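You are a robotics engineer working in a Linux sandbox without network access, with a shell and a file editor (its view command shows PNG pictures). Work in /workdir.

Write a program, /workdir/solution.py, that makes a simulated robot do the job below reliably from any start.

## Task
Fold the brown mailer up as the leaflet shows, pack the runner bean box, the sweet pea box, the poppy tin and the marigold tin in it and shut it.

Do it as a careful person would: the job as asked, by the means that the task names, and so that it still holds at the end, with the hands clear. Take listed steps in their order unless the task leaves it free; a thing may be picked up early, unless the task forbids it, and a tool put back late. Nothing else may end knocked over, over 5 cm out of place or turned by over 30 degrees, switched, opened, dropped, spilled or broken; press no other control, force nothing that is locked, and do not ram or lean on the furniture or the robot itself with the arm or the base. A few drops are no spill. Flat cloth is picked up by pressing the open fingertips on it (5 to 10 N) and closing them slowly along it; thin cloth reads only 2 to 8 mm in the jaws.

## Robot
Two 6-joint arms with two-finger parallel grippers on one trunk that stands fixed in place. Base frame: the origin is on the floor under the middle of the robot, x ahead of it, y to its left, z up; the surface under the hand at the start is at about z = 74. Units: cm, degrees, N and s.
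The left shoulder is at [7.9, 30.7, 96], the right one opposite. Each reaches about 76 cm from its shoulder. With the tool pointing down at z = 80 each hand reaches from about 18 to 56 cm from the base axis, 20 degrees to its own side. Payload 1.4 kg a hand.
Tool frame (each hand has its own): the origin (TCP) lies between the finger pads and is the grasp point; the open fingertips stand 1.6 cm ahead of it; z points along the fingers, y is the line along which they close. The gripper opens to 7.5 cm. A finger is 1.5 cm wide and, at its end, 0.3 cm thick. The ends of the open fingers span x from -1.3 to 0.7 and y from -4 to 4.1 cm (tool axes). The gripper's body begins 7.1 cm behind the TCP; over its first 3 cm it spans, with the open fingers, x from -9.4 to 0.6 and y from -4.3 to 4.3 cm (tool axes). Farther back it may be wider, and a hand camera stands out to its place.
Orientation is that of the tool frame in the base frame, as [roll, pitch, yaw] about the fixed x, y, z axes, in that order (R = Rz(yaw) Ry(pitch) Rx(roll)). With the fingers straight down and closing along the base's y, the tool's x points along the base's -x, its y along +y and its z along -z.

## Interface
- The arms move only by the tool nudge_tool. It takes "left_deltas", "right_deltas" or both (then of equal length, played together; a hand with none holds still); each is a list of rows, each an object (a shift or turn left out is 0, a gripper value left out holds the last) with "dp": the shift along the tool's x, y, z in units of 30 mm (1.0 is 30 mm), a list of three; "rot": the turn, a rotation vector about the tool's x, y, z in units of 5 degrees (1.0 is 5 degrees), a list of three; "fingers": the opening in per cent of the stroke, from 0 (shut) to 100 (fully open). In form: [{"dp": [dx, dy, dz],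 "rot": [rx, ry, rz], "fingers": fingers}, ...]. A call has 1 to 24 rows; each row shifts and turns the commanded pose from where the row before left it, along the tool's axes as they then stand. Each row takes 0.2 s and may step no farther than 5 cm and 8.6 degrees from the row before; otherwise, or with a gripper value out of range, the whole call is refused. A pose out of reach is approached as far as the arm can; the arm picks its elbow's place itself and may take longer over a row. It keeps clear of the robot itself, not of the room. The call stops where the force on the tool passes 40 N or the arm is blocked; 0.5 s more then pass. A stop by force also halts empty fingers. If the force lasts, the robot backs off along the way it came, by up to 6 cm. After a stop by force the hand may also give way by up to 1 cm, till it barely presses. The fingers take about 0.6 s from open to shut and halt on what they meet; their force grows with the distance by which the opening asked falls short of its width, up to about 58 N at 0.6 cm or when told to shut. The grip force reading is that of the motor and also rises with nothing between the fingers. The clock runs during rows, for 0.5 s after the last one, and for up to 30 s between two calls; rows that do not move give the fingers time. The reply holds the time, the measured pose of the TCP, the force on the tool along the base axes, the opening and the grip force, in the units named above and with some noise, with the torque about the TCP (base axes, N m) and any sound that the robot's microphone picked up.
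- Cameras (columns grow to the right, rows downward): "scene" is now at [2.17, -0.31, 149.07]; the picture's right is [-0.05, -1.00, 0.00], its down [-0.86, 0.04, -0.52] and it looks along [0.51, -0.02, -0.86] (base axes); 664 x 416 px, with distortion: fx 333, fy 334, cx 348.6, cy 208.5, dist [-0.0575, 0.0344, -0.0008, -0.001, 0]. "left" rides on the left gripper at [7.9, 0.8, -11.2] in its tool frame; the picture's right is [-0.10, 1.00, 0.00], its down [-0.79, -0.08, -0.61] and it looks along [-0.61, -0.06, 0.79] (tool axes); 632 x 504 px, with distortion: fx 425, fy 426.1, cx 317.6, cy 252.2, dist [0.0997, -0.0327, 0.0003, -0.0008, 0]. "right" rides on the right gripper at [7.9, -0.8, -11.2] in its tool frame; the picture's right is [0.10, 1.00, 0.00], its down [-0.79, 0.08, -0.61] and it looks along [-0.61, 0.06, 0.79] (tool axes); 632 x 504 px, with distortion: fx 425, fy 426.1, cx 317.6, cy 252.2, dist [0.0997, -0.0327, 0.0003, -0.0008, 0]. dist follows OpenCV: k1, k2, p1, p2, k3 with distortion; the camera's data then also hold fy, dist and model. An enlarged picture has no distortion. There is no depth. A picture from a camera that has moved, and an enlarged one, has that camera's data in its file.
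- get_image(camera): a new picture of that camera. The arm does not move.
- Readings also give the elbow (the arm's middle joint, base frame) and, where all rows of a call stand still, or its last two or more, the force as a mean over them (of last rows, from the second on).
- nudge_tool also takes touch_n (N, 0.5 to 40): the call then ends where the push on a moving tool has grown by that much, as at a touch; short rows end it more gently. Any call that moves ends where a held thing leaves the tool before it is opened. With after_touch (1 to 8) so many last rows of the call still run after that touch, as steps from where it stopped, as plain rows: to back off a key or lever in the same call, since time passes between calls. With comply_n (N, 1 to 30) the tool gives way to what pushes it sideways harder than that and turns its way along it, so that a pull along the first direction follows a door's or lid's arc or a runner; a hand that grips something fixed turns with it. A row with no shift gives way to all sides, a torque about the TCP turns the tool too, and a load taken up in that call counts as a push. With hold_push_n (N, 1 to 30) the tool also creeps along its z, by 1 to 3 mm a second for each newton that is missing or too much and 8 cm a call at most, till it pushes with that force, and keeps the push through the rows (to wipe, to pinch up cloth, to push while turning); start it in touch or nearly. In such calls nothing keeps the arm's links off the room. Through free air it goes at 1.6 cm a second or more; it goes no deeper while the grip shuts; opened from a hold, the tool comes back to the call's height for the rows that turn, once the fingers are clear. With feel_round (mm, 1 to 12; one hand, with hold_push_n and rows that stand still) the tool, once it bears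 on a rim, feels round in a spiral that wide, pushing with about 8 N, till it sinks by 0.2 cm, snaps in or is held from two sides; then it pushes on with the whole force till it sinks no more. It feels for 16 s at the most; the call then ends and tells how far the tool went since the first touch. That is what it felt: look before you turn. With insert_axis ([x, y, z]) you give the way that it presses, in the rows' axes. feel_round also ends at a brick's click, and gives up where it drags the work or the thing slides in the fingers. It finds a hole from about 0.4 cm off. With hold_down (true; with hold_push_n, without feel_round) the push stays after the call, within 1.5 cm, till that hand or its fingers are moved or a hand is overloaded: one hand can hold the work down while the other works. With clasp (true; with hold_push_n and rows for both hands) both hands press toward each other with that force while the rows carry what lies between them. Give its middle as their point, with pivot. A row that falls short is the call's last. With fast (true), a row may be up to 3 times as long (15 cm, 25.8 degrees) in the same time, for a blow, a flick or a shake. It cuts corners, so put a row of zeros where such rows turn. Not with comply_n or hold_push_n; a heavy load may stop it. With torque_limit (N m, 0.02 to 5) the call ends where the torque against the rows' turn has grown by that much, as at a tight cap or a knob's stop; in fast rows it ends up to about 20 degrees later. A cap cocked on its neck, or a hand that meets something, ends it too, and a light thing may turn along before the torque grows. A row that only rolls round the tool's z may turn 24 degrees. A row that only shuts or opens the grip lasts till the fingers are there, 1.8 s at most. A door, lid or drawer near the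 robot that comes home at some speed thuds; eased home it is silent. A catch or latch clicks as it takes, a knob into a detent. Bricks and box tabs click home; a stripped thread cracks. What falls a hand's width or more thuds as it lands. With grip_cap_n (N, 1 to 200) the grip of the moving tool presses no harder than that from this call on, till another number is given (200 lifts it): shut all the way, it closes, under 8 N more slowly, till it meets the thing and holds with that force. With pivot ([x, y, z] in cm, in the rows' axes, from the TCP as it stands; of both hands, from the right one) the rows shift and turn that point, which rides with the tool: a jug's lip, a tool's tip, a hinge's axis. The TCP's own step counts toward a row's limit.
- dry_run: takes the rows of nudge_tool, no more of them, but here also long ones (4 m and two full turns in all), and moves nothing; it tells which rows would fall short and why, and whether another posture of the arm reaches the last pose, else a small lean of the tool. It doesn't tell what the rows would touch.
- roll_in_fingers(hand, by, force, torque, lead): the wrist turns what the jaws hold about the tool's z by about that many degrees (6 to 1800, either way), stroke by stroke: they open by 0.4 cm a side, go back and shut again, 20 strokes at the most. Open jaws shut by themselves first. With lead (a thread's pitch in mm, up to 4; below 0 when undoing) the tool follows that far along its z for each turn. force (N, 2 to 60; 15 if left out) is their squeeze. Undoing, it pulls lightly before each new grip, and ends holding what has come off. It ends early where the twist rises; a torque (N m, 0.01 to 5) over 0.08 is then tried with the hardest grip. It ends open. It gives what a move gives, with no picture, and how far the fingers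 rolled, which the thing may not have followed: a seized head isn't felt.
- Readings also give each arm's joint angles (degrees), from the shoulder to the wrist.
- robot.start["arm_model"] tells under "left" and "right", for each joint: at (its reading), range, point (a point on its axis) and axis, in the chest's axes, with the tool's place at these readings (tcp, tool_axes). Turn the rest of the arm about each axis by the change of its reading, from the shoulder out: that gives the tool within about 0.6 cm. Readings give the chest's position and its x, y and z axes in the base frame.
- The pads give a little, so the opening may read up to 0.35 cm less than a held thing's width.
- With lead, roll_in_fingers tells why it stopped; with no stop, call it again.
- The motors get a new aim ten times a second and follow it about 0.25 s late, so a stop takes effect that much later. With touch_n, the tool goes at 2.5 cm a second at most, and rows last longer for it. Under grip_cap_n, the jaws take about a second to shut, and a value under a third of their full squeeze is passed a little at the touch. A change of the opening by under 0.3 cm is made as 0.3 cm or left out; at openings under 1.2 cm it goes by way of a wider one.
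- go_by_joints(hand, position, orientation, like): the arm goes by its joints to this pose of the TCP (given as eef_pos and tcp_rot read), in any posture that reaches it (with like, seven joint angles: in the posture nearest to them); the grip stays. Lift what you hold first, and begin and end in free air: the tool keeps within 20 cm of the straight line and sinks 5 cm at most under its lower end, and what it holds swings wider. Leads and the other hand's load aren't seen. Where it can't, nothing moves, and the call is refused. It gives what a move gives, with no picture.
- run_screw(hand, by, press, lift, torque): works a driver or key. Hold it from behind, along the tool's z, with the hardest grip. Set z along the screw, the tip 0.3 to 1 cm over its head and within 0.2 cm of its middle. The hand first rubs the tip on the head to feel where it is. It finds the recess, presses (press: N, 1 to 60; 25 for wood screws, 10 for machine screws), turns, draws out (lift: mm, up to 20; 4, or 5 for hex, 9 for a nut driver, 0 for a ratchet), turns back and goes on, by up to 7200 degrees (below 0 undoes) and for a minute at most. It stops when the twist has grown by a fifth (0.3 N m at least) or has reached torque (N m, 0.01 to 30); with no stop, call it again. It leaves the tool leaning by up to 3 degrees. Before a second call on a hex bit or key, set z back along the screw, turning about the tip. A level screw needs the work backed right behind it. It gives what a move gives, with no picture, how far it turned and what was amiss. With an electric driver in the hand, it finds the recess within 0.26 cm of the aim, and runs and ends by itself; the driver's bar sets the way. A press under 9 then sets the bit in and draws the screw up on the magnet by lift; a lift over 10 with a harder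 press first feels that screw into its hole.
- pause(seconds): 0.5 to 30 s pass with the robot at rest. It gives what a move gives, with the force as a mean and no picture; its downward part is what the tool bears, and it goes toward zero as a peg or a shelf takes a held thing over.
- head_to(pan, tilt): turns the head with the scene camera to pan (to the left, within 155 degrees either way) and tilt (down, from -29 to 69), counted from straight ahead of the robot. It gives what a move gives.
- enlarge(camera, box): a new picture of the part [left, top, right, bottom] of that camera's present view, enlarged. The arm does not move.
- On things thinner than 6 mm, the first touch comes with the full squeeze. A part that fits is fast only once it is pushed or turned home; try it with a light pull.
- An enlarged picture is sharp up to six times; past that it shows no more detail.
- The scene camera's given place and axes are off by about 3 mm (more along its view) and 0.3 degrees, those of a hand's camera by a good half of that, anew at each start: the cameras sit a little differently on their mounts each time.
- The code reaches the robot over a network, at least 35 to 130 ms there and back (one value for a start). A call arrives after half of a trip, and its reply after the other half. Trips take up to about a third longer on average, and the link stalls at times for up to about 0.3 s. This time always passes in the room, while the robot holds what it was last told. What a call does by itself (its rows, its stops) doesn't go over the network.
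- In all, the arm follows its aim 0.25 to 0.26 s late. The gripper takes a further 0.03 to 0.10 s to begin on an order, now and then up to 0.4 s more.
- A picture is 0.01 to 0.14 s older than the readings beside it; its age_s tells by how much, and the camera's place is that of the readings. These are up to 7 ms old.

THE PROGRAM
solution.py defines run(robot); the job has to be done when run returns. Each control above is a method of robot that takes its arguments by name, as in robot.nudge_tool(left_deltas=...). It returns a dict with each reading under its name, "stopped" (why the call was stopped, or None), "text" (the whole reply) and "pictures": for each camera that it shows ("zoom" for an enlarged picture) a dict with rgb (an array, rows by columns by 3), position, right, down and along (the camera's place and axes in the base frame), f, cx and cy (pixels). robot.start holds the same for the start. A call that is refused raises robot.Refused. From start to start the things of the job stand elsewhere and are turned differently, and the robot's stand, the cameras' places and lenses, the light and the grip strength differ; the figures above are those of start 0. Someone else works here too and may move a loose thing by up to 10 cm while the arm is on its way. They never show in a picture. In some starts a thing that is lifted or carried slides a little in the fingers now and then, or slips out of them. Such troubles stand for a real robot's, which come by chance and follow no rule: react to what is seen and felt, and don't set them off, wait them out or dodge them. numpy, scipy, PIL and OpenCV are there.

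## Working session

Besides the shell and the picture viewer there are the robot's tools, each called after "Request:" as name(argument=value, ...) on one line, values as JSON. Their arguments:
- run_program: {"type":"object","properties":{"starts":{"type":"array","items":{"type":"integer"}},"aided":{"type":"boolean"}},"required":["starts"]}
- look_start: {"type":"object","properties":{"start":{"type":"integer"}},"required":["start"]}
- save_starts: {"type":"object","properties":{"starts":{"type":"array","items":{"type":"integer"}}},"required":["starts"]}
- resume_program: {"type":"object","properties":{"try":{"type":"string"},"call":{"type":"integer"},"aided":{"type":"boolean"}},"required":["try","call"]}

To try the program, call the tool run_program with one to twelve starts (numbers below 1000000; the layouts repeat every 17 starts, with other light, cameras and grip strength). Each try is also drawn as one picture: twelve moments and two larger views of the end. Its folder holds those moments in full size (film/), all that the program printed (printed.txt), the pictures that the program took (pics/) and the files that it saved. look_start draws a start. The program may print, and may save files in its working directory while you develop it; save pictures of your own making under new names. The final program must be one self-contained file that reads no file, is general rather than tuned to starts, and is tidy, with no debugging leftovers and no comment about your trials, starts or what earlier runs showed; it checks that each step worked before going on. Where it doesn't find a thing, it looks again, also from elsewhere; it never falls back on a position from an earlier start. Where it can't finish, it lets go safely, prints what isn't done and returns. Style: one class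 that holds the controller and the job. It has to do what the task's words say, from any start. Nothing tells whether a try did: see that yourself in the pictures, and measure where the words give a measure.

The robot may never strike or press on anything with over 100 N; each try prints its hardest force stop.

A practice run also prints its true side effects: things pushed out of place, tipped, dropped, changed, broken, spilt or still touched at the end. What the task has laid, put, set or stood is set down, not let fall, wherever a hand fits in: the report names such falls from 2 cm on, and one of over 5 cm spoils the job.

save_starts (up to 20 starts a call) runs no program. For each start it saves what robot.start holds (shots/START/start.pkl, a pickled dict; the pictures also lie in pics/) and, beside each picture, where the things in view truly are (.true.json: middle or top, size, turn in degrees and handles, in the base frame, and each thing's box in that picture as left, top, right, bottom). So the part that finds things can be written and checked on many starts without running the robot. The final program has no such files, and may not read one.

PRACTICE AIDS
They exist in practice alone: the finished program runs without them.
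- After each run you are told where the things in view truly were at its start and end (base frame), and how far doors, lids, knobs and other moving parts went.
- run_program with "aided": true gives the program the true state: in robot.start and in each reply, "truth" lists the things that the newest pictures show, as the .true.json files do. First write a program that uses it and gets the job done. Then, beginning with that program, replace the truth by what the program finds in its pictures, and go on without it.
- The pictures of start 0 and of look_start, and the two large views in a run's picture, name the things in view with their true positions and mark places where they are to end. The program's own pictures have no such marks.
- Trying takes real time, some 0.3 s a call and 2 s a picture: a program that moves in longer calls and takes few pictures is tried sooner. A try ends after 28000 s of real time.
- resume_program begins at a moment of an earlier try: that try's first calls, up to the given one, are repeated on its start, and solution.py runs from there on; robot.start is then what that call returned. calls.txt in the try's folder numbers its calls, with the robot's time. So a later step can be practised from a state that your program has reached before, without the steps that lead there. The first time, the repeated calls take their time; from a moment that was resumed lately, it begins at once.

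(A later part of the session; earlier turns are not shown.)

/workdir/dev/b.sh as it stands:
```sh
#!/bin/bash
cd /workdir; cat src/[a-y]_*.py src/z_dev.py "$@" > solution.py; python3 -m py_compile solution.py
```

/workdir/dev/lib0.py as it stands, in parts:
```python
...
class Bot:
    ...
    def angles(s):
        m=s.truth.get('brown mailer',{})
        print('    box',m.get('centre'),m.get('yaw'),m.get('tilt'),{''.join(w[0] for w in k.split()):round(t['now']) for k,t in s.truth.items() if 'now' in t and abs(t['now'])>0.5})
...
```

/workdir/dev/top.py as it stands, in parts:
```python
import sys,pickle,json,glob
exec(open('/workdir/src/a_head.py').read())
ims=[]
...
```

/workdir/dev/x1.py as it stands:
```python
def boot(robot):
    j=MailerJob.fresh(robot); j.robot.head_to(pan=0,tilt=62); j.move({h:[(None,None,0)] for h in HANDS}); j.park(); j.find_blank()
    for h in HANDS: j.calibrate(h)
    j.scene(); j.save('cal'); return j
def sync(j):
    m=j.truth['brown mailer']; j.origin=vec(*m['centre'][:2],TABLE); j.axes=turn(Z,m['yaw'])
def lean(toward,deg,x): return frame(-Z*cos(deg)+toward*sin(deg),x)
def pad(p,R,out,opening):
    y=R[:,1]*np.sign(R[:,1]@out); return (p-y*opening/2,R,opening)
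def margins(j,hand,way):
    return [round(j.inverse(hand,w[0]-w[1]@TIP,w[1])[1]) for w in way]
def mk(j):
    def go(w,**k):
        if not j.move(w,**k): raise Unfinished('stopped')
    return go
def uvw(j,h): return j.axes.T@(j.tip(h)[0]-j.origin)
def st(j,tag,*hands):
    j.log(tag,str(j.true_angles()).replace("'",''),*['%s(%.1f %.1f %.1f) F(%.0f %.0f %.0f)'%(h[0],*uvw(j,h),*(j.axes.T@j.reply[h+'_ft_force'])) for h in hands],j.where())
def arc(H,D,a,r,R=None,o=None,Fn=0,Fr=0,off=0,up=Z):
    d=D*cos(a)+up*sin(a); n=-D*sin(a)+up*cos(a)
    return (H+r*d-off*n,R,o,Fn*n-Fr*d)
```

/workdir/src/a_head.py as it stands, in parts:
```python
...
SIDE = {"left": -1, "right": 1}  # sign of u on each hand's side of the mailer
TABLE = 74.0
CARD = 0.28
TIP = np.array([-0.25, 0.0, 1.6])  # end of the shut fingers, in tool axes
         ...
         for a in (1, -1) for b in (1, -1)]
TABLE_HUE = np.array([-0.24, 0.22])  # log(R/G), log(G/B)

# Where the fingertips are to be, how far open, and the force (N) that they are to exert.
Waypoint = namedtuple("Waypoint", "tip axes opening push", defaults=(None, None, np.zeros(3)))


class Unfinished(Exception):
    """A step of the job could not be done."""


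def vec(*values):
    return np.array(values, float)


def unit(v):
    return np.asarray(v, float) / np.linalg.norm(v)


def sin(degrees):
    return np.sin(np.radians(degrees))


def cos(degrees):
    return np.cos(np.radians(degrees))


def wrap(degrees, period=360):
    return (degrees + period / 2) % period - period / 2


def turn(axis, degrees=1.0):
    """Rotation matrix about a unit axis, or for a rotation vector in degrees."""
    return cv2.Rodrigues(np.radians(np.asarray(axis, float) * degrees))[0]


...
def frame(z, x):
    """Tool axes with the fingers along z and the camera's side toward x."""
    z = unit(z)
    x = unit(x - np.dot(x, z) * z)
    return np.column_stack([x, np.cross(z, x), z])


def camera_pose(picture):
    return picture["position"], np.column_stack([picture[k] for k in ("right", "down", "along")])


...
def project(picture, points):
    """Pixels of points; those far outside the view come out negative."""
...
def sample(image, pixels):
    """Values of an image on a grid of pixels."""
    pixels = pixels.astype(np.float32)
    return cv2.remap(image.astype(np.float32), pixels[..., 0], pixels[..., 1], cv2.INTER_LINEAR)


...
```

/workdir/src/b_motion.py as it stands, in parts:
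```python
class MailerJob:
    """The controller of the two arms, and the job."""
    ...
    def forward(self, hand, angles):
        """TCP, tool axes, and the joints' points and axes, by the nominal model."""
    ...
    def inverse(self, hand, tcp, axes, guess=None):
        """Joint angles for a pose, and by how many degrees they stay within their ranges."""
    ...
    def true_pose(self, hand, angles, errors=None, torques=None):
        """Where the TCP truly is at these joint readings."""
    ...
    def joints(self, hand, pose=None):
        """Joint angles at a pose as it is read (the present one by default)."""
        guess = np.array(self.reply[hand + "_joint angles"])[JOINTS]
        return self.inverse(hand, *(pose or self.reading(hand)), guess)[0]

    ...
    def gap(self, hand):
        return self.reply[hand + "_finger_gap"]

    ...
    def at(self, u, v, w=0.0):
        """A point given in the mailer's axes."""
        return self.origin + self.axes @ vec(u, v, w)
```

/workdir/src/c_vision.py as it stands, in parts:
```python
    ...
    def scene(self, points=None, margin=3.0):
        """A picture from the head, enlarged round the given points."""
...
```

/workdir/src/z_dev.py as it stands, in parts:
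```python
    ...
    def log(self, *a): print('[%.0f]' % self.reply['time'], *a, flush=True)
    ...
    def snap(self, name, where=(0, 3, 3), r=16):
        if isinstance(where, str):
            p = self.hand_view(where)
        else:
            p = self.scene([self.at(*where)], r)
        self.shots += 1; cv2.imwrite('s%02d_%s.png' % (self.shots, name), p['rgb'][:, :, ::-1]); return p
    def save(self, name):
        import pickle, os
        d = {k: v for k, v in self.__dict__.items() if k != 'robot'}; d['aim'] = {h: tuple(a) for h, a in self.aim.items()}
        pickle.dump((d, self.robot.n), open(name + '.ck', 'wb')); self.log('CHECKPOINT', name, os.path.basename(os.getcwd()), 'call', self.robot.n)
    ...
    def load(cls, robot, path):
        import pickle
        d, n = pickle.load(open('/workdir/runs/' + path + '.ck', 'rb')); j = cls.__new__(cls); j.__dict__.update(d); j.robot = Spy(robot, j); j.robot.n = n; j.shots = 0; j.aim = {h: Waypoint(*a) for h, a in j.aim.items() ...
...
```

```bash
cd /workdir
cat > dev/e15.py <<'EOF'
def run(robot):
    import pickle
    j=MailerJob.load(robot,'018_start3/cal'); go=mk(j); D=[]
    cam=j.scene()['position']; c=vec(38,6,92); a=unit(c-cam)
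    h='left'
    def shot(R,o):
        tip=c+R[:,2]*9
        q,m=j.inverse(h,tip-R@TIP,R)
        if m<2: j.log('skip',m); return
        go({h:[(tip,R,o),(tip,R,o),(tip,R,o)]})
        p=j.scene([c],17); D.append((p,j.true_pose(h,j.joints(h)),j.gap(h),j.joints(h)))
    for z in (-Y*.9-Z*.3+X*.2, unit(X*.8-Z*.5-Y*.3)):
        z=unit(z)
        for roll in (-90,-45,0,45,90):
            R=frame(z,-a)@turn(Z,roll)
            if j.inverse(h,c+z*9-R@TIP,R)[1]<2: R=R@turn(Z,180)
            for o in ((0,7.5) if roll==0 else (0,) if roll<0 else (7.5,)): shot(R,o)
    pickle.dump(D,open('grip.pkl','wb')); j.log(len(D))
EOF
dev/b.sh dev/x1.py dev/e15.py
```

```text
(no output)
```

Request:
resume_program(try="018_start3", call=40)

```text
start 3: the program ran to its end; ended at 91 s after 25 calls; force stops 0; side effects: none; picture: runs/028_start3/film.png
truly, at the start (base frame, cm): brown mailer middle [42.8, -4.8, 74.1], turned 15.0 degrees; runner bean box middle [44.5, 31.6, 75.0], turned -125.0 degrees; brown mailer inside top [42.7, -4.4, 74.3], turned 15.0 degrees; sweet pea box middle [24.1, 35.1, 74.9], turned -125.0 degrees; poppy tin middle [36.2, -25.3, 74.8], turned 72.0 degrees; marigold tin middle [29.0, -36.9, 74.8], turned 46.0 degrees; brown mailer left lid wing middle [27.8, 8.9, 74.1], turned to 0.0 degrees (shut 90.0, open 0.0); brown mailer lid middle [38.5, 11.6, 74.1], turned to -0.0 degrees (shut 90.0, open 0.0); brown mailer tuck flap middle [36.5, 19.4, 74.1], turned to -0.0 degrees (shut 90.0, open 0.0); brown mailer left front ear middle [33.1, -16.0, 74.1], turned to -0.0 degrees (shut 90.0, open 0.0); brown mailer left wall top middle [27.1, -8.9, 74.1], turned to 0.0 degrees (shut 90.0, open 0.0); brown mailer left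 outer wall middle [30.2, -8.1, 74.1], turned to -0.0 degrees (shut 90.0, open 0.0); brown mailer left inner wall middle [24.0, -9.7, 74.1], turned to 0.0 degrees (shut 90.0, open 0.0); brown mailer left back ear middle [28.8, 0.2, 74.1], turned to 0.0 degrees (shut 90.0, open 0.0); brown mailer back wall middle [40.6, 3.5, 74.1], turned to -0.0 degrees (shut 90.0, open 0.0); brown mailer right lid wing middle [49.2, 14.5, 74.1], turned to 0.0 degrees (shut 90.0, open 0.0)
truly, at the end (base frame, cm): brown mailer middle [42.8, -4.8, 74.1], turned 15.0 degrees; runner bean box middle [44.5, 31.6, 75.0], turned -125.0 degrees; brown mailer inside top [42.7, -4.4, 74.3], turned 15.0 degrees; sweet pea box middle [24.1, 35.1, 74.9], turned -125.0 degrees; poppy tin middle [36.2, -25.3, 74.8], turned 72.0 degrees; marigold tin middle [29.0, -36.9, 74.8], turned 46.0 degrees; brown mailer back wall middle [40.6, 3.5, 74.1], turned to -0.0 degrees (shut 90.0, open 0.0); brown mailer right back ear middle [52.5, 6.4, 74.1], turned to 0.0 degrees (shut 90.0, open 0.0); brown mailer lid middle [38.5, 11.6, 74.1], turned to -0.0 degrees (shut 90.0, open 0.0); brown mailer right lid wing middle [49.2, 14.5, 74.1], turned to 0.0 degrees (shut 90.0, open 0.0); brown mailer right outer wall middle [55.4, -1.5, 74.1], turned to -0.0 degrees (shut 90.0, open 0.0); brown mailer left back ear middle [28.8, 0.2, 74.1], turned to 0.0 degrees (shut 90.0, open 0.0); brown mailer right wall top middle [58.5, -0.7, 74.1], turned to 0.0 degrees (shut 90.0, open 0.0); brown mailer front wall middle [45.0, -13.0, 74.1], turned to 0.0 degrees (shut 90.0, open 0.0); brown mailer left lid wing middle [27.8, 8.9, 74.1], turned to 0.0 degrees (shut 90.0, open 0.0); brown mailer tuck flap middle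 [36.5, 19.4, 74.1], turned to -0.0 degrees (shut 90.0, open 0.0)
truly, parts that move: brown mailer left lid wing turns from 90 (shut) to 0 (open) degrees: 0 at the start, 0 to 0 on the way, 0 at the end; brown mailer lid turns from 90 (shut) to 0 (open) degrees: -0 at the start, -0 to -0 on the way, -0 at the end; brown mailer tuck flap turns from 90 (shut) to 0 (open) degrees: -0 at the start, -0 to -0 on the way, -0 at the end; brown mailer left front ear turns from 90 (shut) to 0 (open) degrees: -0 at the start, -0 to -0 on the way, -0 at the end; brown mailer left wall top turns from 90 (shut) to 0 (open) degrees: 0 at the start, 0 to 0 on the way, 0 at the end; brown mailer left outer wall turns from 90 (shut) to 0 (open) degrees: -0 at the start, -0 to -0 on the way, -0 at the end; brown mailer left inner wall turns from 90 (shut) to 0 (open) degrees: 0 at the start, 0 to 0 on the way, 0 at the end; brown mailer left back ear turns from 90 (shut) to 0 (open) degrees: 0 at the start, 0 to 0 on the way, 0 at the end
[90] 12
```

```bash
cd /workdir && cat > dev/lib.py <<'EOF'
"""offline access to the src chunks"""
import glob,pickle,sys
src=''.join(open(f).read() for f in sorted(glob.glob('/workdir/src/[a-y]_*.py')))+open('/workdir/src/z_dev.py').read()+open('/workdir/dev/x1.py').read()
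exec(compile(src,'all','exec'))
class Fake:
    class Refused(Exception): pass
    def __init__(s,start): s.start=start
def start(n): return pickle.load(open(f'/workdir/shots/{n}/start.pkl','rb'))
def ck(path): return MailerJob.load(Fake(None),path)
EOF
cat > dev/g1.py <<'EOF'
exec(open('/workdir/dev/lib.py').read())
D=pickle.load(open('/workdir/runs/028_start3/grip.pkl','rb')); ims=[]
for p,(tcp,R),gap,q in D:
    a=R.T@p['along']; k=np.argmax(np.abs(a[:2])); print(a.round(2),gap,q.round())
    if abs(a[k])<.85: continue
    s=22; zz,ww=np.meshgrid(np.arange(-24,4,1/s),np.arange(-13,13,1/s))
    P=np.zeros(zz.shape+(3,)); P[...,2]=zz; P[...,1-k]=ww
    im=sample(p['rgb'],project(p,tcp+P@R.T)); im=(255*(im/255)**.55).astype(np.uint8).copy()
    for z in range(-24,4,2): cv2.line(im,((z+24)*s,0),((z+24)*s,999),(255,255,0) if z%10==0 else (90,160,255),1); cv2.putText(im,str(z),((z+24)*s+2,12),0,.4,(255,0,0))
    for w in range(-12,13,2): cv2.line(im,(0,(w+13)*s),(999,(w+13)*s),(255,255,0) if w%10==0 else (90,160,255),1); cv2.putText(im,'yx'[k]+str(w),(0,(w+13)*s-2),0,.4,(255,0,0))
    cv2.putText(im,str(a.round(2)),(200,40),0,.6,(255,0,0),2)
    ims.append(im)
while len(ims)%3: ims.append(ims[0]*0)
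cv2.imwrite('/workdir/pics/a.png',np.vstack([np.hstack(ims[i:i+3]) for i in range(0,len(ims),3)])[:,:,::-1])
EOF
python3 dev/g1.py
```

```text
[0.09 0.92 0.38] 0.0 [ 24.  26. 127. -36.  39.  35.]
[0.7  0.6  0.38] 0.0 [ 28.  21. 131. -37.  42.  -7.]
[ 0.92 -0.07  0.38] 0.0 [ 31.  18. 138. -43.  45. -50.]
[ 0.92 -0.07  0.38] 7.49 [ 31.  18. 138. -43.  45. -50.]
[-0.59  0.72  0.38] 7.49 [ 23.  31. 128. -42.  38.  79.]
[0.07 0.92 0.38] 7.49 [ 24.  27. 127. -37.  39.  36.]
[-0.12 -0.55  0.83] 0.0 [  48.   24.  137.  -39.  112. -102.]
[0.47 0.29 0.83] 0.0 [ 38.  16. 132. -28. 104.  27.]
[ 0.55 -0.12  0.83] 0.0 [ 43.  18. 130. -27. 108. -15.]
[ 0.55 -0.12  0.82] 7.49 [ 43.  18. 130. -27. 108. -15.]
[-0.3   0.48  0.83] 7.49 [ 34.  20. 143. -43. 101. 115.]
[0.12 0.54 0.83] 7.49 [ 34.  17. 138. -35. 101.  71.]
```

View /workdir/pics/a.png

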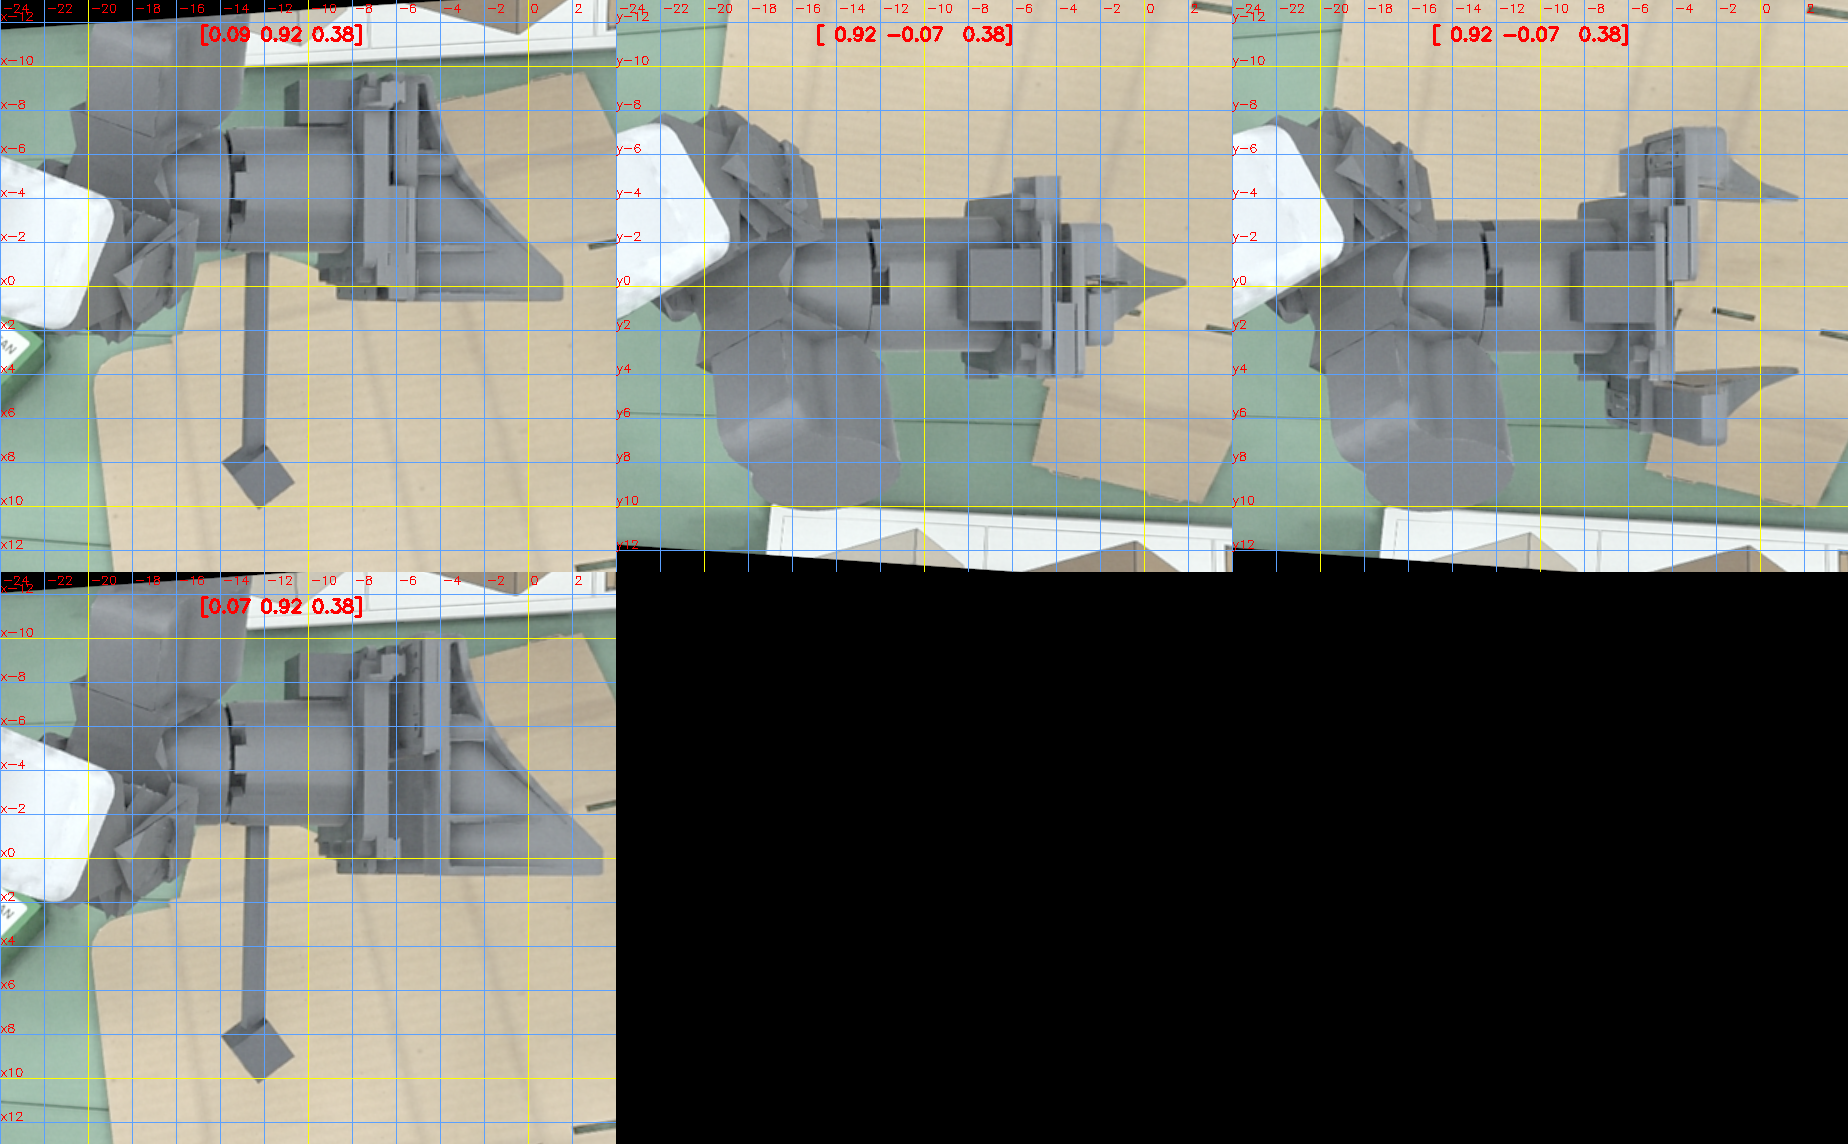

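```bash
cd /workdir
python3 - <<'EOF'
import re
s=open('/workdir/src/a_head.py').read()
new='''TABLE_HUE = np.array([-0.24, 0.22])  # log(R/G), log(G/B)

# Each panel's parent, a point on its crease, the way that it extends from there, and its
# corners in the flat blank. Of those in the middle only the half at +u is listed.
MIDDLE_PANELS = {
    "floor": (None, None, None, [(10.08, -5.65), (10.08, 5.65)]),
    "front": ("floor", (0, -5.65), (0, -1), [(9.82, -11.45), (9.82, -5.65)]),
    "back": ("floor", (0, 5.65), (0, 1), [(9.82, 5.65), (9.82, 11.46)]),
    "lid": ("back", (0, 11.46), (0, 1), [(8.98, 11.46), (8.98, 22.46)]),
    "flap": ("lid", (0, 22.46), (0, 1),
             [(8.47, 22.46), (8.47, 25.5), (8.2, 26.5), (7.25, 27.4), (6.25, 27.68)])}
SIDE_PANELS = {
    "front ear": ("front", (9.75, 0), (1, 0), [(9.75, -11.27), (12.53, -11.05), (15, -9.66),
                                              (15, -6.35), (14.62, -5.96), (9.75, -5.96)]),
    "back ear": ("back", (9.75, 0), (1, 0), [(9.75, 5.96), (14.62, 5.96), (15, 6.38),
                                            (15, 9.73), (12.53, 11.09), (9.75, 11.27)]),
    "wing": ("lid", (8.95, 0), (1, 0), [(8.95, 11.7), (9.98, 11.92), (10.97, 12.48), (11.97, 13.47),
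                                       (12.96, 14.85), (13.82, 16.39), (13.82, 20.1), (8.95, 21.8)]),
    "outer": ("floor", (10.08, 0), (1, 0), [(10.08, -5.82), (15.9, -5.82), (15.9, 5.82), (10.08, 5.82)]),
    "top": ("outer", (15.9, 0), (1, 0), [(15.9, -5.4), (16.57, -5.37), (16.57, 5.37), (15.9, 5.4)]),
    "inner": ("top", (16.57, 0), (1, 0), [(16.57, -5.37), (22.16, -5.08), (22.16, 5.08), (16.57, 5.37)])}
Panel = namedtuple("Panel", "parent crease way corners")
PANELS = {name: Panel(parent, crease, way, np.array(half + [(-u, v) for u, v in half[::-1]]))
          for name, (parent, crease, way, half) in MIDDLE_PANELS.items()}
PANELS.update({
    f"{hand} {name}": Panel(parent if parent in MIDDLE_PANELS else f"{hand} {parent}",
                            (side * crease[0], 0), (side, 0), np.array(corners[::side]) * (side, 1))
    for hand, side in SIDE.items() for name, (parent, crease, _, corners) in SIDE_PANELS.items()})
'''
s=s.replace("TABLE_HUE = np.array([-0.24, 0.22])  # log(R/G), log(G/B)\n",new)
s=s.replace('''def camera_pose(picture):''','''def folded(angles):
    """For each panel, the rotation and shift that take it from the flat blank to its place."""
    poses = {"floor": (np.eye(3), CARD / 2 * Z)}
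    for name, (parent, crease, way, _) in PANELS.items():
        if parent:
            rotation, shift = poses[parent]
            bent = rotation @ turn((way[1], -way[0], 0), angles.get(name, 0))
            poses[name] = bent, shift + (rotation - bent)[:, :2] @ crease
    return poses


def camera_pose(picture):''')
open('/workdir/src/a_head.py','w').write(s)
EOF
cat > dev/sim.py <<'EOF'
"""offline clearance checker"""
exec(open('/workdir/dev/lib.py').read())
from scipy.spatial import cKDTree, ConvexHull
def finger_pts(g):
    P=[]
    for z in np.arange(1.6,-7.1,-.4):
        x0=np.interp(-z,[-1.6,1,4,5,8],[-.8,-3,-6,-8.8,-8.8]); t=np.interp(-z,[-1.6,1,3,5,8],[.27,.85,1.5,2.4,2.4])
        for x in np.linspace(x0,.6,int((.6-x0)/.5)+2):
            for y in (0,t):
                P+= [(x,g/2+y,z),(x,-g/2-y,z)]
    return np.array(P)
def boxpts(lo,hi,d=.7):
    A=[np.linspace(a,b,int((b-a)/d)+2) for a,b in zip(lo,hi)]; G=np.stack(np.meshgrid(*A),-1).reshape(-1,3)
    return G[np.any((G==lo)|(G==hi),axis=1)]
BODY=np.vstack([boxpts(vec(-9.4,-4.3,-9.5),vec(.6,4.3,-7.1)),[(-4.4+2.9*cos(a),2.9*sin(a),z) for a in range(0,360,20) for z in np.arange(-17,-9,.8)],boxpts(vec(-9,-1.6,-11.5),vec(-7,1.6,-9))])
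CAM=np.vstack([boxpts(vec(7.1,-2,-13.9),vec(10.3,2,-10.7)),boxpts(vec(-1.5,-.6,-13),vec(7.5,.6,-12))])
def capsule(a,b,r):
    d=unit(b-a); e=unit(np.cross(d,vec(.3,.5,.8))); f=np.cross(d,e)
    return np.array([a+(b-a)*t+r*(e*cos(k)+f*sin(k)) for t in np.linspace(0,1,int(np.linalg.norm(b-a)/1.5)+2) for k in range(0,360,30)])
def hand_parts(j,h,w,g,guess=None):
    tcp=w[0]-w[1]@TIP; q,m=j.inverse(h,tcp,w[1],guess); _,_,pts,ax=j.forward(h,q)
    W=tcp+w[1]@vec(-4.4,0,-16.6); a5=ax[4]*np.sign(ax[4]@(W-pts[3]))
    parts={'finger':tcp+finger_pts(g)@w[1].T,'body':tcp+BODY@w[1].T,'cam':tcp+CAM@w[1].T,
      'wrist':np.vstack([capsule(W+a5*3,W+a5*9,3.3),capsule(pts[3],W,3.3)]),'fore':capsule(pts[2],pts[3],4)}
    return parts,q,m
def panel_dist(j,angles,P):
    out={}; L=(P-j.origin)@j.axes
    for n,(R,t) in folded(angles).items():
        p=(L-t)@R; C=PANELS[n].corners; a=C; b=np.roll(C,-1,0); e=b-a
        rel=p[:,None,:2]-a; s=np.clip((rel*e).sum(-1)/(e*e).sum(-1),0,1); d=np.linalg.norm(rel-s[...,None]*e,axis=-1).min(1)
        ins=(e[:,0]*rel[...,1]-e[:,1]*rel[...,0]>=0).all(1); d[ins]=0
        dist=np.hypot(d,p[:,2]).min()-.14
        near=ins&(np.abs(p[:,2])<3)
        if dist<.2 and near.any() and p[near,2].min()<0<p[near,2].max(): dist=-min(-p[near,2].min(),p[near,2].max())-.14
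        out[n]=dist
    return out
def short(n): return ''.join(w[0] for w in n.split()) if ' ' in n else n
def check(j,ways,angles,tag='',lim=1.0,quiet=False):
    """ways: {hand:(tip,R,gap)}"""
    msg=[]; allp={}
    for h,w in ways.items():
        parts,q,m=hand_parts(j,h,w,w[2] or 0); allp[h]=np.vstack(list(parts.values()))
        s='%s q%s m%.0f'%(h[0],q.round().astype(int),m)
        for k,P in parts.items():
            s+=''.join(' %s/%s %.1f'%(k,short(n),d) for n,d in panel_dist(j,angles,P).items() if d<lim)
            if k!='finger' and P[:,2].min()<TABLE+lim: s+=' %s/table %.1f'%(k,P[:,2].min()-TABLE)
            dp=np.hypot(np.maximum(P[:,0]-15.4,0),np.maximum(np.abs(P[:,2]-89)-1.5,0)).min()
            if dp<2.5: s+=' %s/plate %.1f'%(k,dp)
        msg.append(s)
    if len(allp)==2: msg.append('hands %.1f'%cKDTree(allp['left']).query(allp['right'])[0].min())
    if not quiet: print(tag,' | '.join(msg))
def draw(j,ways,angles,eye=(-1,-.6,.6),s=11,size=520):
    a=-unit(vec(*eye)); r=unit(np.cross(a,Z+1e-3*X)); d=np.cross(a,r); c=j.at(0,0,8); items=[]
    im=np.full((size,size,3),255,np.uint8); px=lambda P:(np.c_[(P-c)@r,(P-c)@d]*s+size/2).astype(np.int32)
    for n,(R,t) in folded(angles).items():
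        P=j.origin+(PANELS[n].corners@R[:,:2].T+t)@j.axes.T; sh=.55+.45*abs((j.axes@R[:,2])@unit(vec(-.4,.3,.8)))
        items.append(((P.mean(0)-c)@a+(50 if P[:,2].max()<74.5 else 0),px(P),(int(110*sh),int(170*sh),int(215*sh))))
    for h,w in ways.items():
        parts,q,m=hand_parts(j,h,w,w[2] or 0); y=(parts['finger']-w[0])@w[1][:,1]; n=len(y)
        for P in (parts['finger'][0::2],parts['finger'][1::2],parts['body'][:len(boxpts(vec(-9.4,-4.3,-9.5),vec(.6,4.3,-7.1)))],parts['body'][-200:],parts['cam'][:120],parts['cam'][-60:],parts['wrist'],parts['fore']):
            items.append(((P.mean(0)-c)@a,cv2.convexHull(px(P))[:,0],(150,110,110) if h=='left' else (110,150,110)))
    for _,p,col in sorted(items,key=lambda i:-i[0]):
        o=im.copy(); cv2.fillPoly(o,[p],col); im=cv2.addWeighted(o,.8,im,.2,0); cv2.polylines(im,[p],True,(0,0,0),1)
    return im
def sheet(ims,cols=3):
    while len(ims)%cols: ims.append(ims[0]*0)
    cv2.imwrite('/workdir/pics/a.png',np.vstack([np.hstack(ims[i:i+cols]) for i in range(0,len(ims),cols)]))
def job(x,y,yaw):
    j=MailerJob(Fake(start(0))); j.origin=vec(x,y,TABLE); j.axes=turn(Z,yaw); return j
EOF
cat > dev/s1.py <<'EOF'
exec(open('/workdir/dev/sim.py').read())
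for xc,yaw in ((33,0),(43,0),(38,15),(38,-15)):
  j=job(xc,-6,yaw); U,V=j.axes[:,0],j.axes[:,1]; print('---',xc,yaw)
  for ln in (50,62):
    RL=lean(-V,ln,-U); RF=lean(V,ln,-U)
    print(ln,'L',[ (v,round(j.inverse('left',j.at(-2,v,w)-RL@TIP,RL)[1])) for v,w in ((30,6),(29,1),(20,1),(12,1),(5,6),(0,1))],
     'F',[ (v,round(j.inverse('right',j.at(-2,v,w)-RF@TIP,RF)[1])) for v,w in ((-22,8),(-14,8),(-14,1),(-6,5),(0,1))])
for ln in (30,50,62,70):
    j=job(38,-6,0); R=lean(-Y,ln,-X); print(ln,[j.inverse('left',j.at(0,v,1)-R@TIP,R)[0].round().tolist() for v in (0,15,29)])
EOF
python3 dev/s1.py
```

```text
--- 33 0
50 L [(30, 40), (29, 40), (20, 38), (12, 42), (5, 47), (0, 50)] F [(-22, 32), (-14, 39), (-14, 39), (-6, 39), (0, 42)]
62 L [(30, 31), (29, 31), (20, 26), (12, 30), (5, 36), (0, 41)] F [(-22, 21), (-14, 28), (-14, 28), (-6, 26), (0, 30)]
--- 43 0
50 L [(30, 35), (29, 39), (20, 38), (12, 40), (5, 43), (0, 46)] F [(-22, 23), (-14, 38), (-14, 38), (-6, 38), (0, 40)]
62 L [(30, 25), (29, 29), (20, 26), (12, 28), (5, 32), (0, 36)] F [(-22, 11), (-14, 27), (-14, 27), (-6, 26), (0, 28)]
--- 38 15
50 L [(30, 32), (29, 31), (20, 28), (12, 35), (5, 44), (0, 54)] F [(-22, 4), (-14, 21), (-14, 31), (-6, 39), (0, 38)]
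62 L [(30, 27), (29, 26), (20, 27), (12, 32), (5, 38), (0, 36)] F [(-22, -12), (-14, 8), (-14, 16), (-6, 28), (0, 26)]
--- 38 -15
50 L [(30, 9), (29, 18), (20, 38), (12, 38), (5, 39), (0, 41)] F [(-22, 39), (-14, 38), (-14, 37), (-6, 37), (0, 42)]
62 L [(30, -7), (29, 0), (20, 27), (12, 26), (5, 27), (0, 29)] F [(-22, 29), (-14, 26), (-14, 26), (-6, 32), (0, 38)]
30 [[37.0, 51.0, 90.0, 21.0, 66.0, 41.0], [18.0, 40.0, 109.0, 20.0, 62.0, 21.0], [-3.0, 40.0, 110.0, 32.0, 60.0, -4.0]]
50 [[31.0, 51.0, 104.0, -6.0, 49.0, 43.0], [11.0, 45.0, 114.0, 8.0, 41.0, 17.0], [-11.0, 50.0, 104.0, 39.0, 41.0, -17.0]]
62 [[29.0, 56.0, 108.0, -26.0, 39.0, 50.0], [8.0, 51.0, 114.0, 1.0, 29.0, 16.0], [-14.0, 58.0, 96.0, 50.0, 31.0, -28.0]]
70 [[28.0, 61.0, 110.0, -42.0, 34.0, 57.0], [6.0, 55.0, 114.0, -5.0, 21.0, 17.0], [-16.0, 66.0, 89.0, 62.0, 25.0, -39.0]]
```

```bash
cd /workdir && cat > dev/s2.py <<'EOF'
exec(open('/workdir/dev/sim.py').read())
j=job(38,-6,0); U,V=j.axes[:,0],j.axes[:,1]; ims=[]
for v,ln in ((-1,50),(-1,35),(-2,35),(-3,30),(-2,42)):
  for b in (100,115,125):
    RL=lean(-V,60,-U); RF=lean(V,ln,-U)
    W={'left':arc(j.at(-3,5.65,.15),V,b,5.3,RL,0,off=.45),'right':(j.at(-3,v,.5),RF,0)}; A=dict(front=41,back=b,lid=3)
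    check(j,W,A,(v,ln,b),2)
ims.append(draw(j,W,A,(-1,0,.1)))
for b in (20,35,50,70):
    W={'left':(j.at(-3,12,.7) if b<40 else arc(j.at(-3,5.65,.15),V,b-15,5.3)[0],RL,0)}; A=dict(front=41,back=b,lid=6); check(j,W,A,b); 
ims.append(draw(j,W,A,(-1,0,.1)))
for b in (140,170):
    W={'left':arc(j.at(-3,5.65,.15),V,b,5,RL,0,off=.45)}; A=dict(front=41,back=b,lid=0); check(j,W,A,b,2)
ims.append(draw(j,W,A,(-1,0,.1)))
sheet(ims)
EOF
python3 dev/s2.py
```

```text
(-1, 50, 100) l q[ 24  40 122 -18  38  42] m36 finger/back 0.2 finger/lid 0.3 | r q[ 15  43 122  -2  42  23] m40 finger/floor 0.0 finger/front 0.6 body/front -1.3 | hands 7.6
(-1, 50, 115) l q[ 26  42 121 -20  39  45] m37 finger/back 0.3 finger/lid 0.3 | r q[ 15  43 122  -2  42  23] m40 finger/floor 0.0 finger/front 0.6 body/front -1.3 | hands 6.3
(-1, 50, 125) l q[ 27  43 120 -22  40  46] m38 finger/back 0.3 finger/lid 0.4 | r q[ 15  43 122  -2  42  23] m40 finger/floor 0.0 finger/front 0.6 body/front -1.3 | hands 5.4
(-1, 35, 100) l q[ 24  40 122 -18  38  42] m36 finger/back 0.2 finger/lid 0.3 | r q[ 21  38 118  10  58  25] m56 finger/floor 0.1 body/front 1.2 | hands 7.3
(-1, 35, 115) l q[ 26  42 121 -20  39  45] m37 finger/back 0.3 finger/lid 0.3 | r q[ 21  38 118  10  58  25] m56 finger/floor 0.1 body/front 1.2 | hands 5.9
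(-1, 35, 125) l q[ 27  43 120 -22  40  46] m38 finger/back 0.3 finger/lid 0.4 | r q[ 21  38 118  10  58  25] m56 finger/floor 0.1 body/front 1.2 body/lid 0.3 body/flap 1.4 wrist/flap 0.6 | hands 5.0
(-2, 35, 100) l q[ 24  40 122 -18  38  42] m36 finger/back 0.2 finger/lid 0.3 | r q[ 19  38 119  10  57  23] m55 finger/floor 0.1 finger/front 1.8 body/front 1.2 | hands 8.2
(-2, 35, 115) l q[ 26  42 121 -20  39  45] m37 finger/back 0.3 finger/lid 0.3 | r q[ 19  38 119  10  57  23] m55 finger/floor 0.1 finger/front 1.8 body/front 1.2 | hands 6.9
(-2, 35, 125) l q[ 27  43 120 -22  40  46] m38 finger/back 0.3 finger/lid 0.4 | r q[ 19  38 119  10  57  23] m55 finger/floor 0.1 finger/front 1.8 body/front 1.2 body/lid 1.1 body/flap 1.4 wrist/flap 1.6 | hands 5.9
(-3, 30, 100) l q[ 24  40 122 -18  38  42] m36 finger/back 0.2 finger/lid 0.3 | r q[ 20  37 118  14  62  22] m57 finger/floor 0.1 finger/front 1.8 | hands 8.9
(-3, 30, 115) l q[ 26  42 121 -20  39  45] m37 finger/back 0.3 finger/lid 0.3 | r q[ 20  37 118  14  62  22] m57 finger/floor 0.1 finger/front 1.8 | hands 7.5
(-3, 30, 125) l q[ 27  43 120 -22  40  46] m38 finger/back 0.3 finger/lid 0.4 | r q[ 20  37 118  14  62  22] m57 finger/floor 0.1 finger/front 1.8 body/lid 1.0 body/flap 1.2 wrist/flap -1.1 | hands 6.6
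(-2, 42, 100) l q[ 24  40 122 -18  38  42] m36 finger/back 0.2 finger/lid 0.3 | r q[ 16  40 121   5  50  22] m48 finger/floor 0.0 finger/front 1.0 body/front 0.6 | hands 8.4
(-2, 42, 115) l q[ 26  42 121 -20  39  45] m37 finger/back 0.3 finger/lid 0.3 | r q[ 16  40 121   5  50  22] m48 finger/floor 0.0 finger/front 1.0 body/front 0.6 | hands 7.1
(-2, 42, 125) l q[ 27  43 120 -22  40  46] m38 finger/back 0.3 finger/lid 0.4 | r q[ 16  40 121   5  50  22] m48 finger/floor 0.0 finger/front 1.0 body/front 0.6 | hands 6.2
20 l q[ 14  47 123 -13  33  26] m31 finger/lid -1.4 body/lid -2.9 body/flap -2.4 cam/flap -0.1 wrist/flap -1.6
35 l q[ 14  47 123 -13  33  26] m31 body/lid 0.4 body/flap 0.9
50 l q[ 17  43 124 -14  34  32] m32 finger/back 1.0
70 l q[ 19  41 124 -14  35  35] m33
140 l q[ 29  45 119 -24  41  48] m39 finger/back 0.2 finger/lid 0.6
170 l q[ 30  51 117 -29  42  49] m40 finger/floor 0.9 finger/back 0.1 finger/lid 0.8
```

View /workdir/pics/a.png

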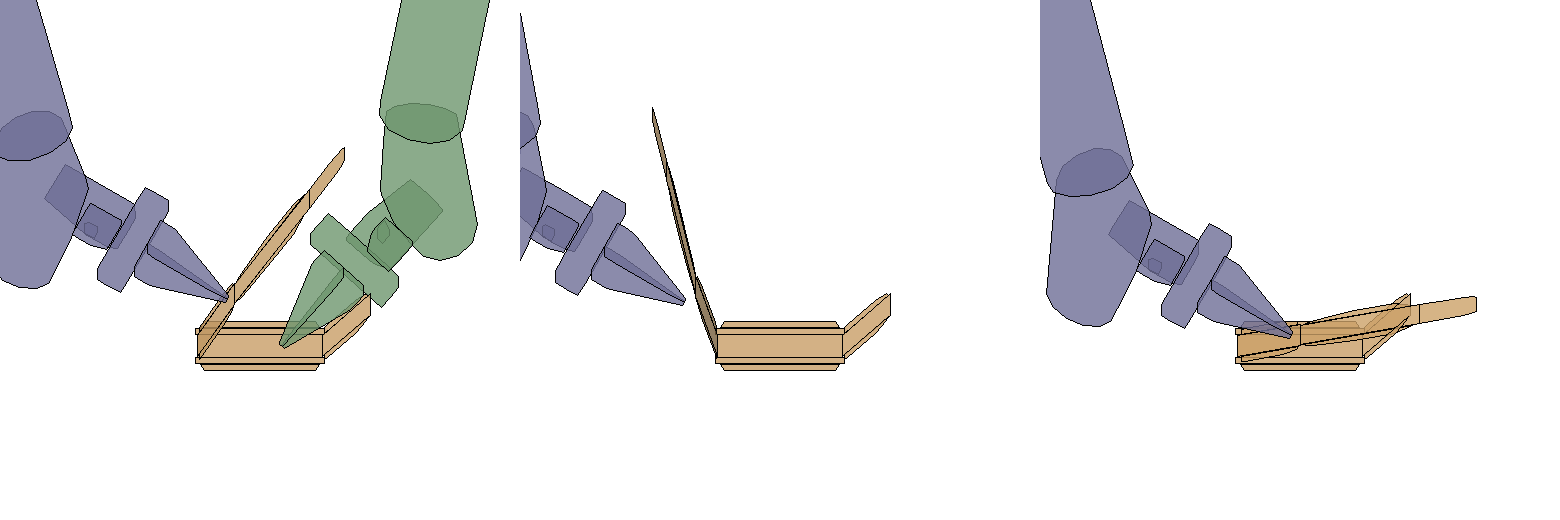

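```bash
cd /workdir && cat > dev/e14.py <<'EOF'
def run(robot):
    j=MailerJob.load(robot,'026_start3/fw'); go=mk(j); sync(j)
    U,V=j.axes[:,0],j.axes[:,1]; L,F='left','right'
    RL=lean(-V,60,-U); RF=lean(V,42,-U)
    go({L:[(j.at(-3,1,.5),None),(j.at(-3,2,7),RL),(j.at(-3,20,9),RL),(j.at(-3,30,6),RL)],F:[(j.at(-3,-13,3),RF),(j.at(-3,-13,8),RF),(j.at(-3,-8,8),RF),(j.at(-3,-2,4),RF)]})
    go({L:[(j.at(-3,30,1.5),RL),(j.at(-3,29,.9),RL)],F:[(j.at(-3,-2,1.5),RF),(j.at(-3,-2,.5),RF,0,-14*Z)]}); st(j,'held',L,F)
    H=j.at(-3,5.65,.15)
    for v in (22,16,12): go({L:[(j.at(-3,v,1),RL,0,-2*V)]},step=2); st(j,'under',L)
    for a,r in ((35,5.3),(65,5.2),(95,5),(120,5)):
        go({L:[arc(H,V,a,r,Fn=6,off=.4)]},step=2); st(j,a,L)
    go({L:[arc(H,V,122,5,Fn=6,Fr=4,off=.4)]},step=2)
    go({F:[(j.at(-3,-2,.5),RF),(j.at(-3,-6.5,5.5),RF),(j.at(-3,-13,7),lean(V,45,-U)),(j.at(-3,-21,8),lean(V,25,-U))]}); st(j,'left',L)
    for a in (140,155,168):
        go({L:[arc(H,V,a,5,Fn=6,Fr=(170-a)/12,off=.4)]},step=2); st(j,a,L)
    go({L:[arc(H,V,a,5.5,off=.5) for a in (150,120,90,60)]+[(j.at(-3,17,5),None)]},step=3); st(j,'rest',L)
    j.snap('b',(0,3,6),18)
    j.save('bw')
EOF
dev/b.sh dev/x1.py dev/e14.py
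```

```text
(no output)
```

Request:
resume_program(try="026_start3", call=51, aided=true)

```text
start 3: the program crashed; ended at 83 s after 5 calls; force stops 1, the hardest at 40 N; side effects: seed mailer flap is still touched; picture: runs/029_start3/film.png
truly, at the start (base frame, cm): brown mailer middle [42.8, -4.8, 74.1], turned 15.0 degrees; runner bean box middle [44.5, 31.6, 75.0], turned -125.0 degrees; brown mailer inside top [42.7, -4.4, 74.3], turned 15.0 degrees; sweet pea box middle [24.1, 35.1, 74.9], turned -125.0 degrees; poppy tin middle [36.2, -25.3, 74.8], turned 72.0 degrees; marigold tin middle [29.0, -36.9, 74.8], turned 46.0 degrees; brown mailer left lid wing middle [27.8, 8.9, 74.1], turned to 0.0 degrees (shut 90.0, open 0.0); brown mailer lid middle [38.5, 11.6, 74.1], turned to -0.0 degrees (shut 90.0, open 0.0); brown mailer tuck flap middle [36.5, 19.4, 74.1], turned to -0.0 degrees (shut 90.0, open 0.0); brown mailer left front ear middle [33.1, -16.0, 74.1], turned to -0.0 degrees (shut 90.0, open 0.0); brown mailer left wall top middle [27.1, -8.9, 74.1], turned to 0.0 degrees (shut 90.0, open 0.0); brown mailer left outer wall middle [30.2, -8.1, 74.1], turned to -0.0 degrees (shut 90.0, open 0.0); brown mailer left inner wall middle [24.0, -9.7, 74.1], turned to 0.0 degrees (shut 90.0, open 0.0); brown mailer left back ear middle [28.8, 0.2, 74.1], turned to 0.0 degrees (shut 90.0, open 0.0); brown mailer back wall middle [40.6, 3.5, 74.1], turned to -0.0 degrees (shut 90.0, open 0.0); brown mailer right lid wing middle [49.2, 14.5, 74.1], turned to 0.0 degrees (shut 90.0, open 0.0)
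truly, at the end (base frame, cm): brown mailer middle [44.6, -10.2, 74.2], turned 14.0 degrees; runner bean box middle [45.1, 31.2, 75.0], turned -118.0 degrees; brown mailer inside top [44.5, -9.8, 74.3], turned 14.0 degrees; sweet pea box middle [24.1, 35.1, 74.9], turned -125.0 degrees; poppy tin middle [36.2, -25.3, 74.8], turned 72.0 degrees; marigold tin middle [29.0, -36.9, 74.8], turned 46.0 degrees; brown mailer tuck flap middle [38.7, 12.8, 80.6], turned to 1.4 degrees (shut 90.0, open 0.0); brown mailer lid middle [40.5, 5.7, 77.4], turned to 12.1 degrees (shut 90.0, open 0.0); brown mailer front wall middle [46.6, -17.8, 76.0], turned to 39.6 degrees (shut 90.0, open 0.0); brown mailer back wall middle [42.5, -2.0, 74.7], turned to 10.8 degrees (shut 90.0, open 0.0); brown mailer left outer wall middle [32.1, -13.5, 74.2], turned to 0.0 degrees (shut 90.0, open 0.0); brown mailer left lid wing middle [29.8, 3.0, 77.5], turned to 0.1 degrees (shut 90.0, open 0.0); brown mailer left front ear middle [34.7, -20.8, 75.9], turned to -0.0 degrees (shut 90.0, open 0.0); brown mailer left back ear middle [30.7, -5.2, 74.7], turned to 0.4 degrees (shut 90.0, open 0.0); brown mailer left wall top middle [28.9, -14.3, 74.2], turned to -0.0 degrees (shut 90.0, open 0.0); brown mailer left inner wall middle [25.8, -15.1, 74.2], turned to -0.0 degrees (shut 90.0, open 0.0)
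truly, parts that move: brown mailer left lid wing turns from 90 (shut) to 0 (open) degrees: 0 at the start, 0 to 0.1 on the way, 0.1 at the end; brown mailer lid turns from 90 (shut) to 0 (open) degrees: -0 at the start, -0.1 to 18.4 on the way, 12.1 at the end; brown mailer tuck flap turns from 90 (shut) to 0 (open) degrees: -0 at the start, -0 to 6.7 on the way, 1.4 at the end; brown mailer left front ear turns from 90 (shut) to 0 (open) degrees: -0 at the start, -0 to -0 on the way, -0 at the end; brown mailer left wall top turns from 90 (shut) to 0 (open) degrees: 0 at the start, 0 to 0 on the way, -0 at the end; brown mailer left outer wall turns from 90 (shut) to 0 (open) degrees: -0 at the start, -0 to 0.9 on the way, 0 at the end; brown mailer left inner wall turns from 90 (shut) to 0 (open) degrees: 0 at the start, 0 to 0 on the way, -0 at the end; brown mailer left back ear turns from 90 (shut) to 0 (open) degrees: 0 at the start, 0 to 0.4 on the way, 0.4 at the end
[79] held {low: 1, bw: 6, fw: 41} l(-3.1 29.2 1.0) F(1 1 0) r(-3.1 -2.9 0.1) F(-2 -2 16) box 0.0 0.0 0.1/0
[80] under {l: 4, tf: 1, low: 1, bw: 14, fw: 41} l(-3.2 21.9 1.1) F(0 2 -1) box 0.0 0.0 0.1/0
[82] under {l: 18, tf: 7, bw: 7, fw: 40} l(-2.8 17.2 2.3) F(-2 22 9) box 0.4 -2.5 0.1/0
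[83] !! ['stopped in row 2 (right hand): the force on the tool passed its limit at 40 N (the readings are from after the']
Traceback (most recent call last):
  File "solution.py", line 650, in run
    for v in (22,16,12): go({L:[(j.at(-3,v,1),RL,0,-2*V)]},step=2); st(j,'under',L)
                         ~~^^^^^^^^^^^^^^^^^^^^^^^^^^^^^^^^^^^^^^^
  File "solution.py", line 635, in go
    if not j.move(w,**k): raise Unfinished('stopped')
                          ^^^^^^^^^^^^^^^^^^^^^^^^^^^
<run_path>.Unfinished: stopped
```

```bash
cd /workdir && python3 - <<'EOF'
s=open('dev/e14.py').read()
a=s.index("    for v in (22,16,12)"); b=s.index("    go({L:[arc(H,V,122")
s=s[:a]+"""    go({L:[(j.at(-3,24.5,1),RL)]},step=2)
    for a,r in ((15,18),(30,16),(42,13),(55,8),(75,5.5),(95,5),(120,5)):
        go({L:[arc(H,V,a,r,Fn=33/r,off=.4)]},step=2); st(j,a,L)
"""+s[b:]
s=s.replace("(j.at(-3,30,6),RL)","(j.at(-3,29.5,6),RL)").replace("RL=lean(-V,60,-U)","RL=lean(-V,56,-U)")
open('dev/e14.py','w').write(s)
EOF
dev/b.sh dev/x1.py dev/e14.py
```

```text
(no output)
```

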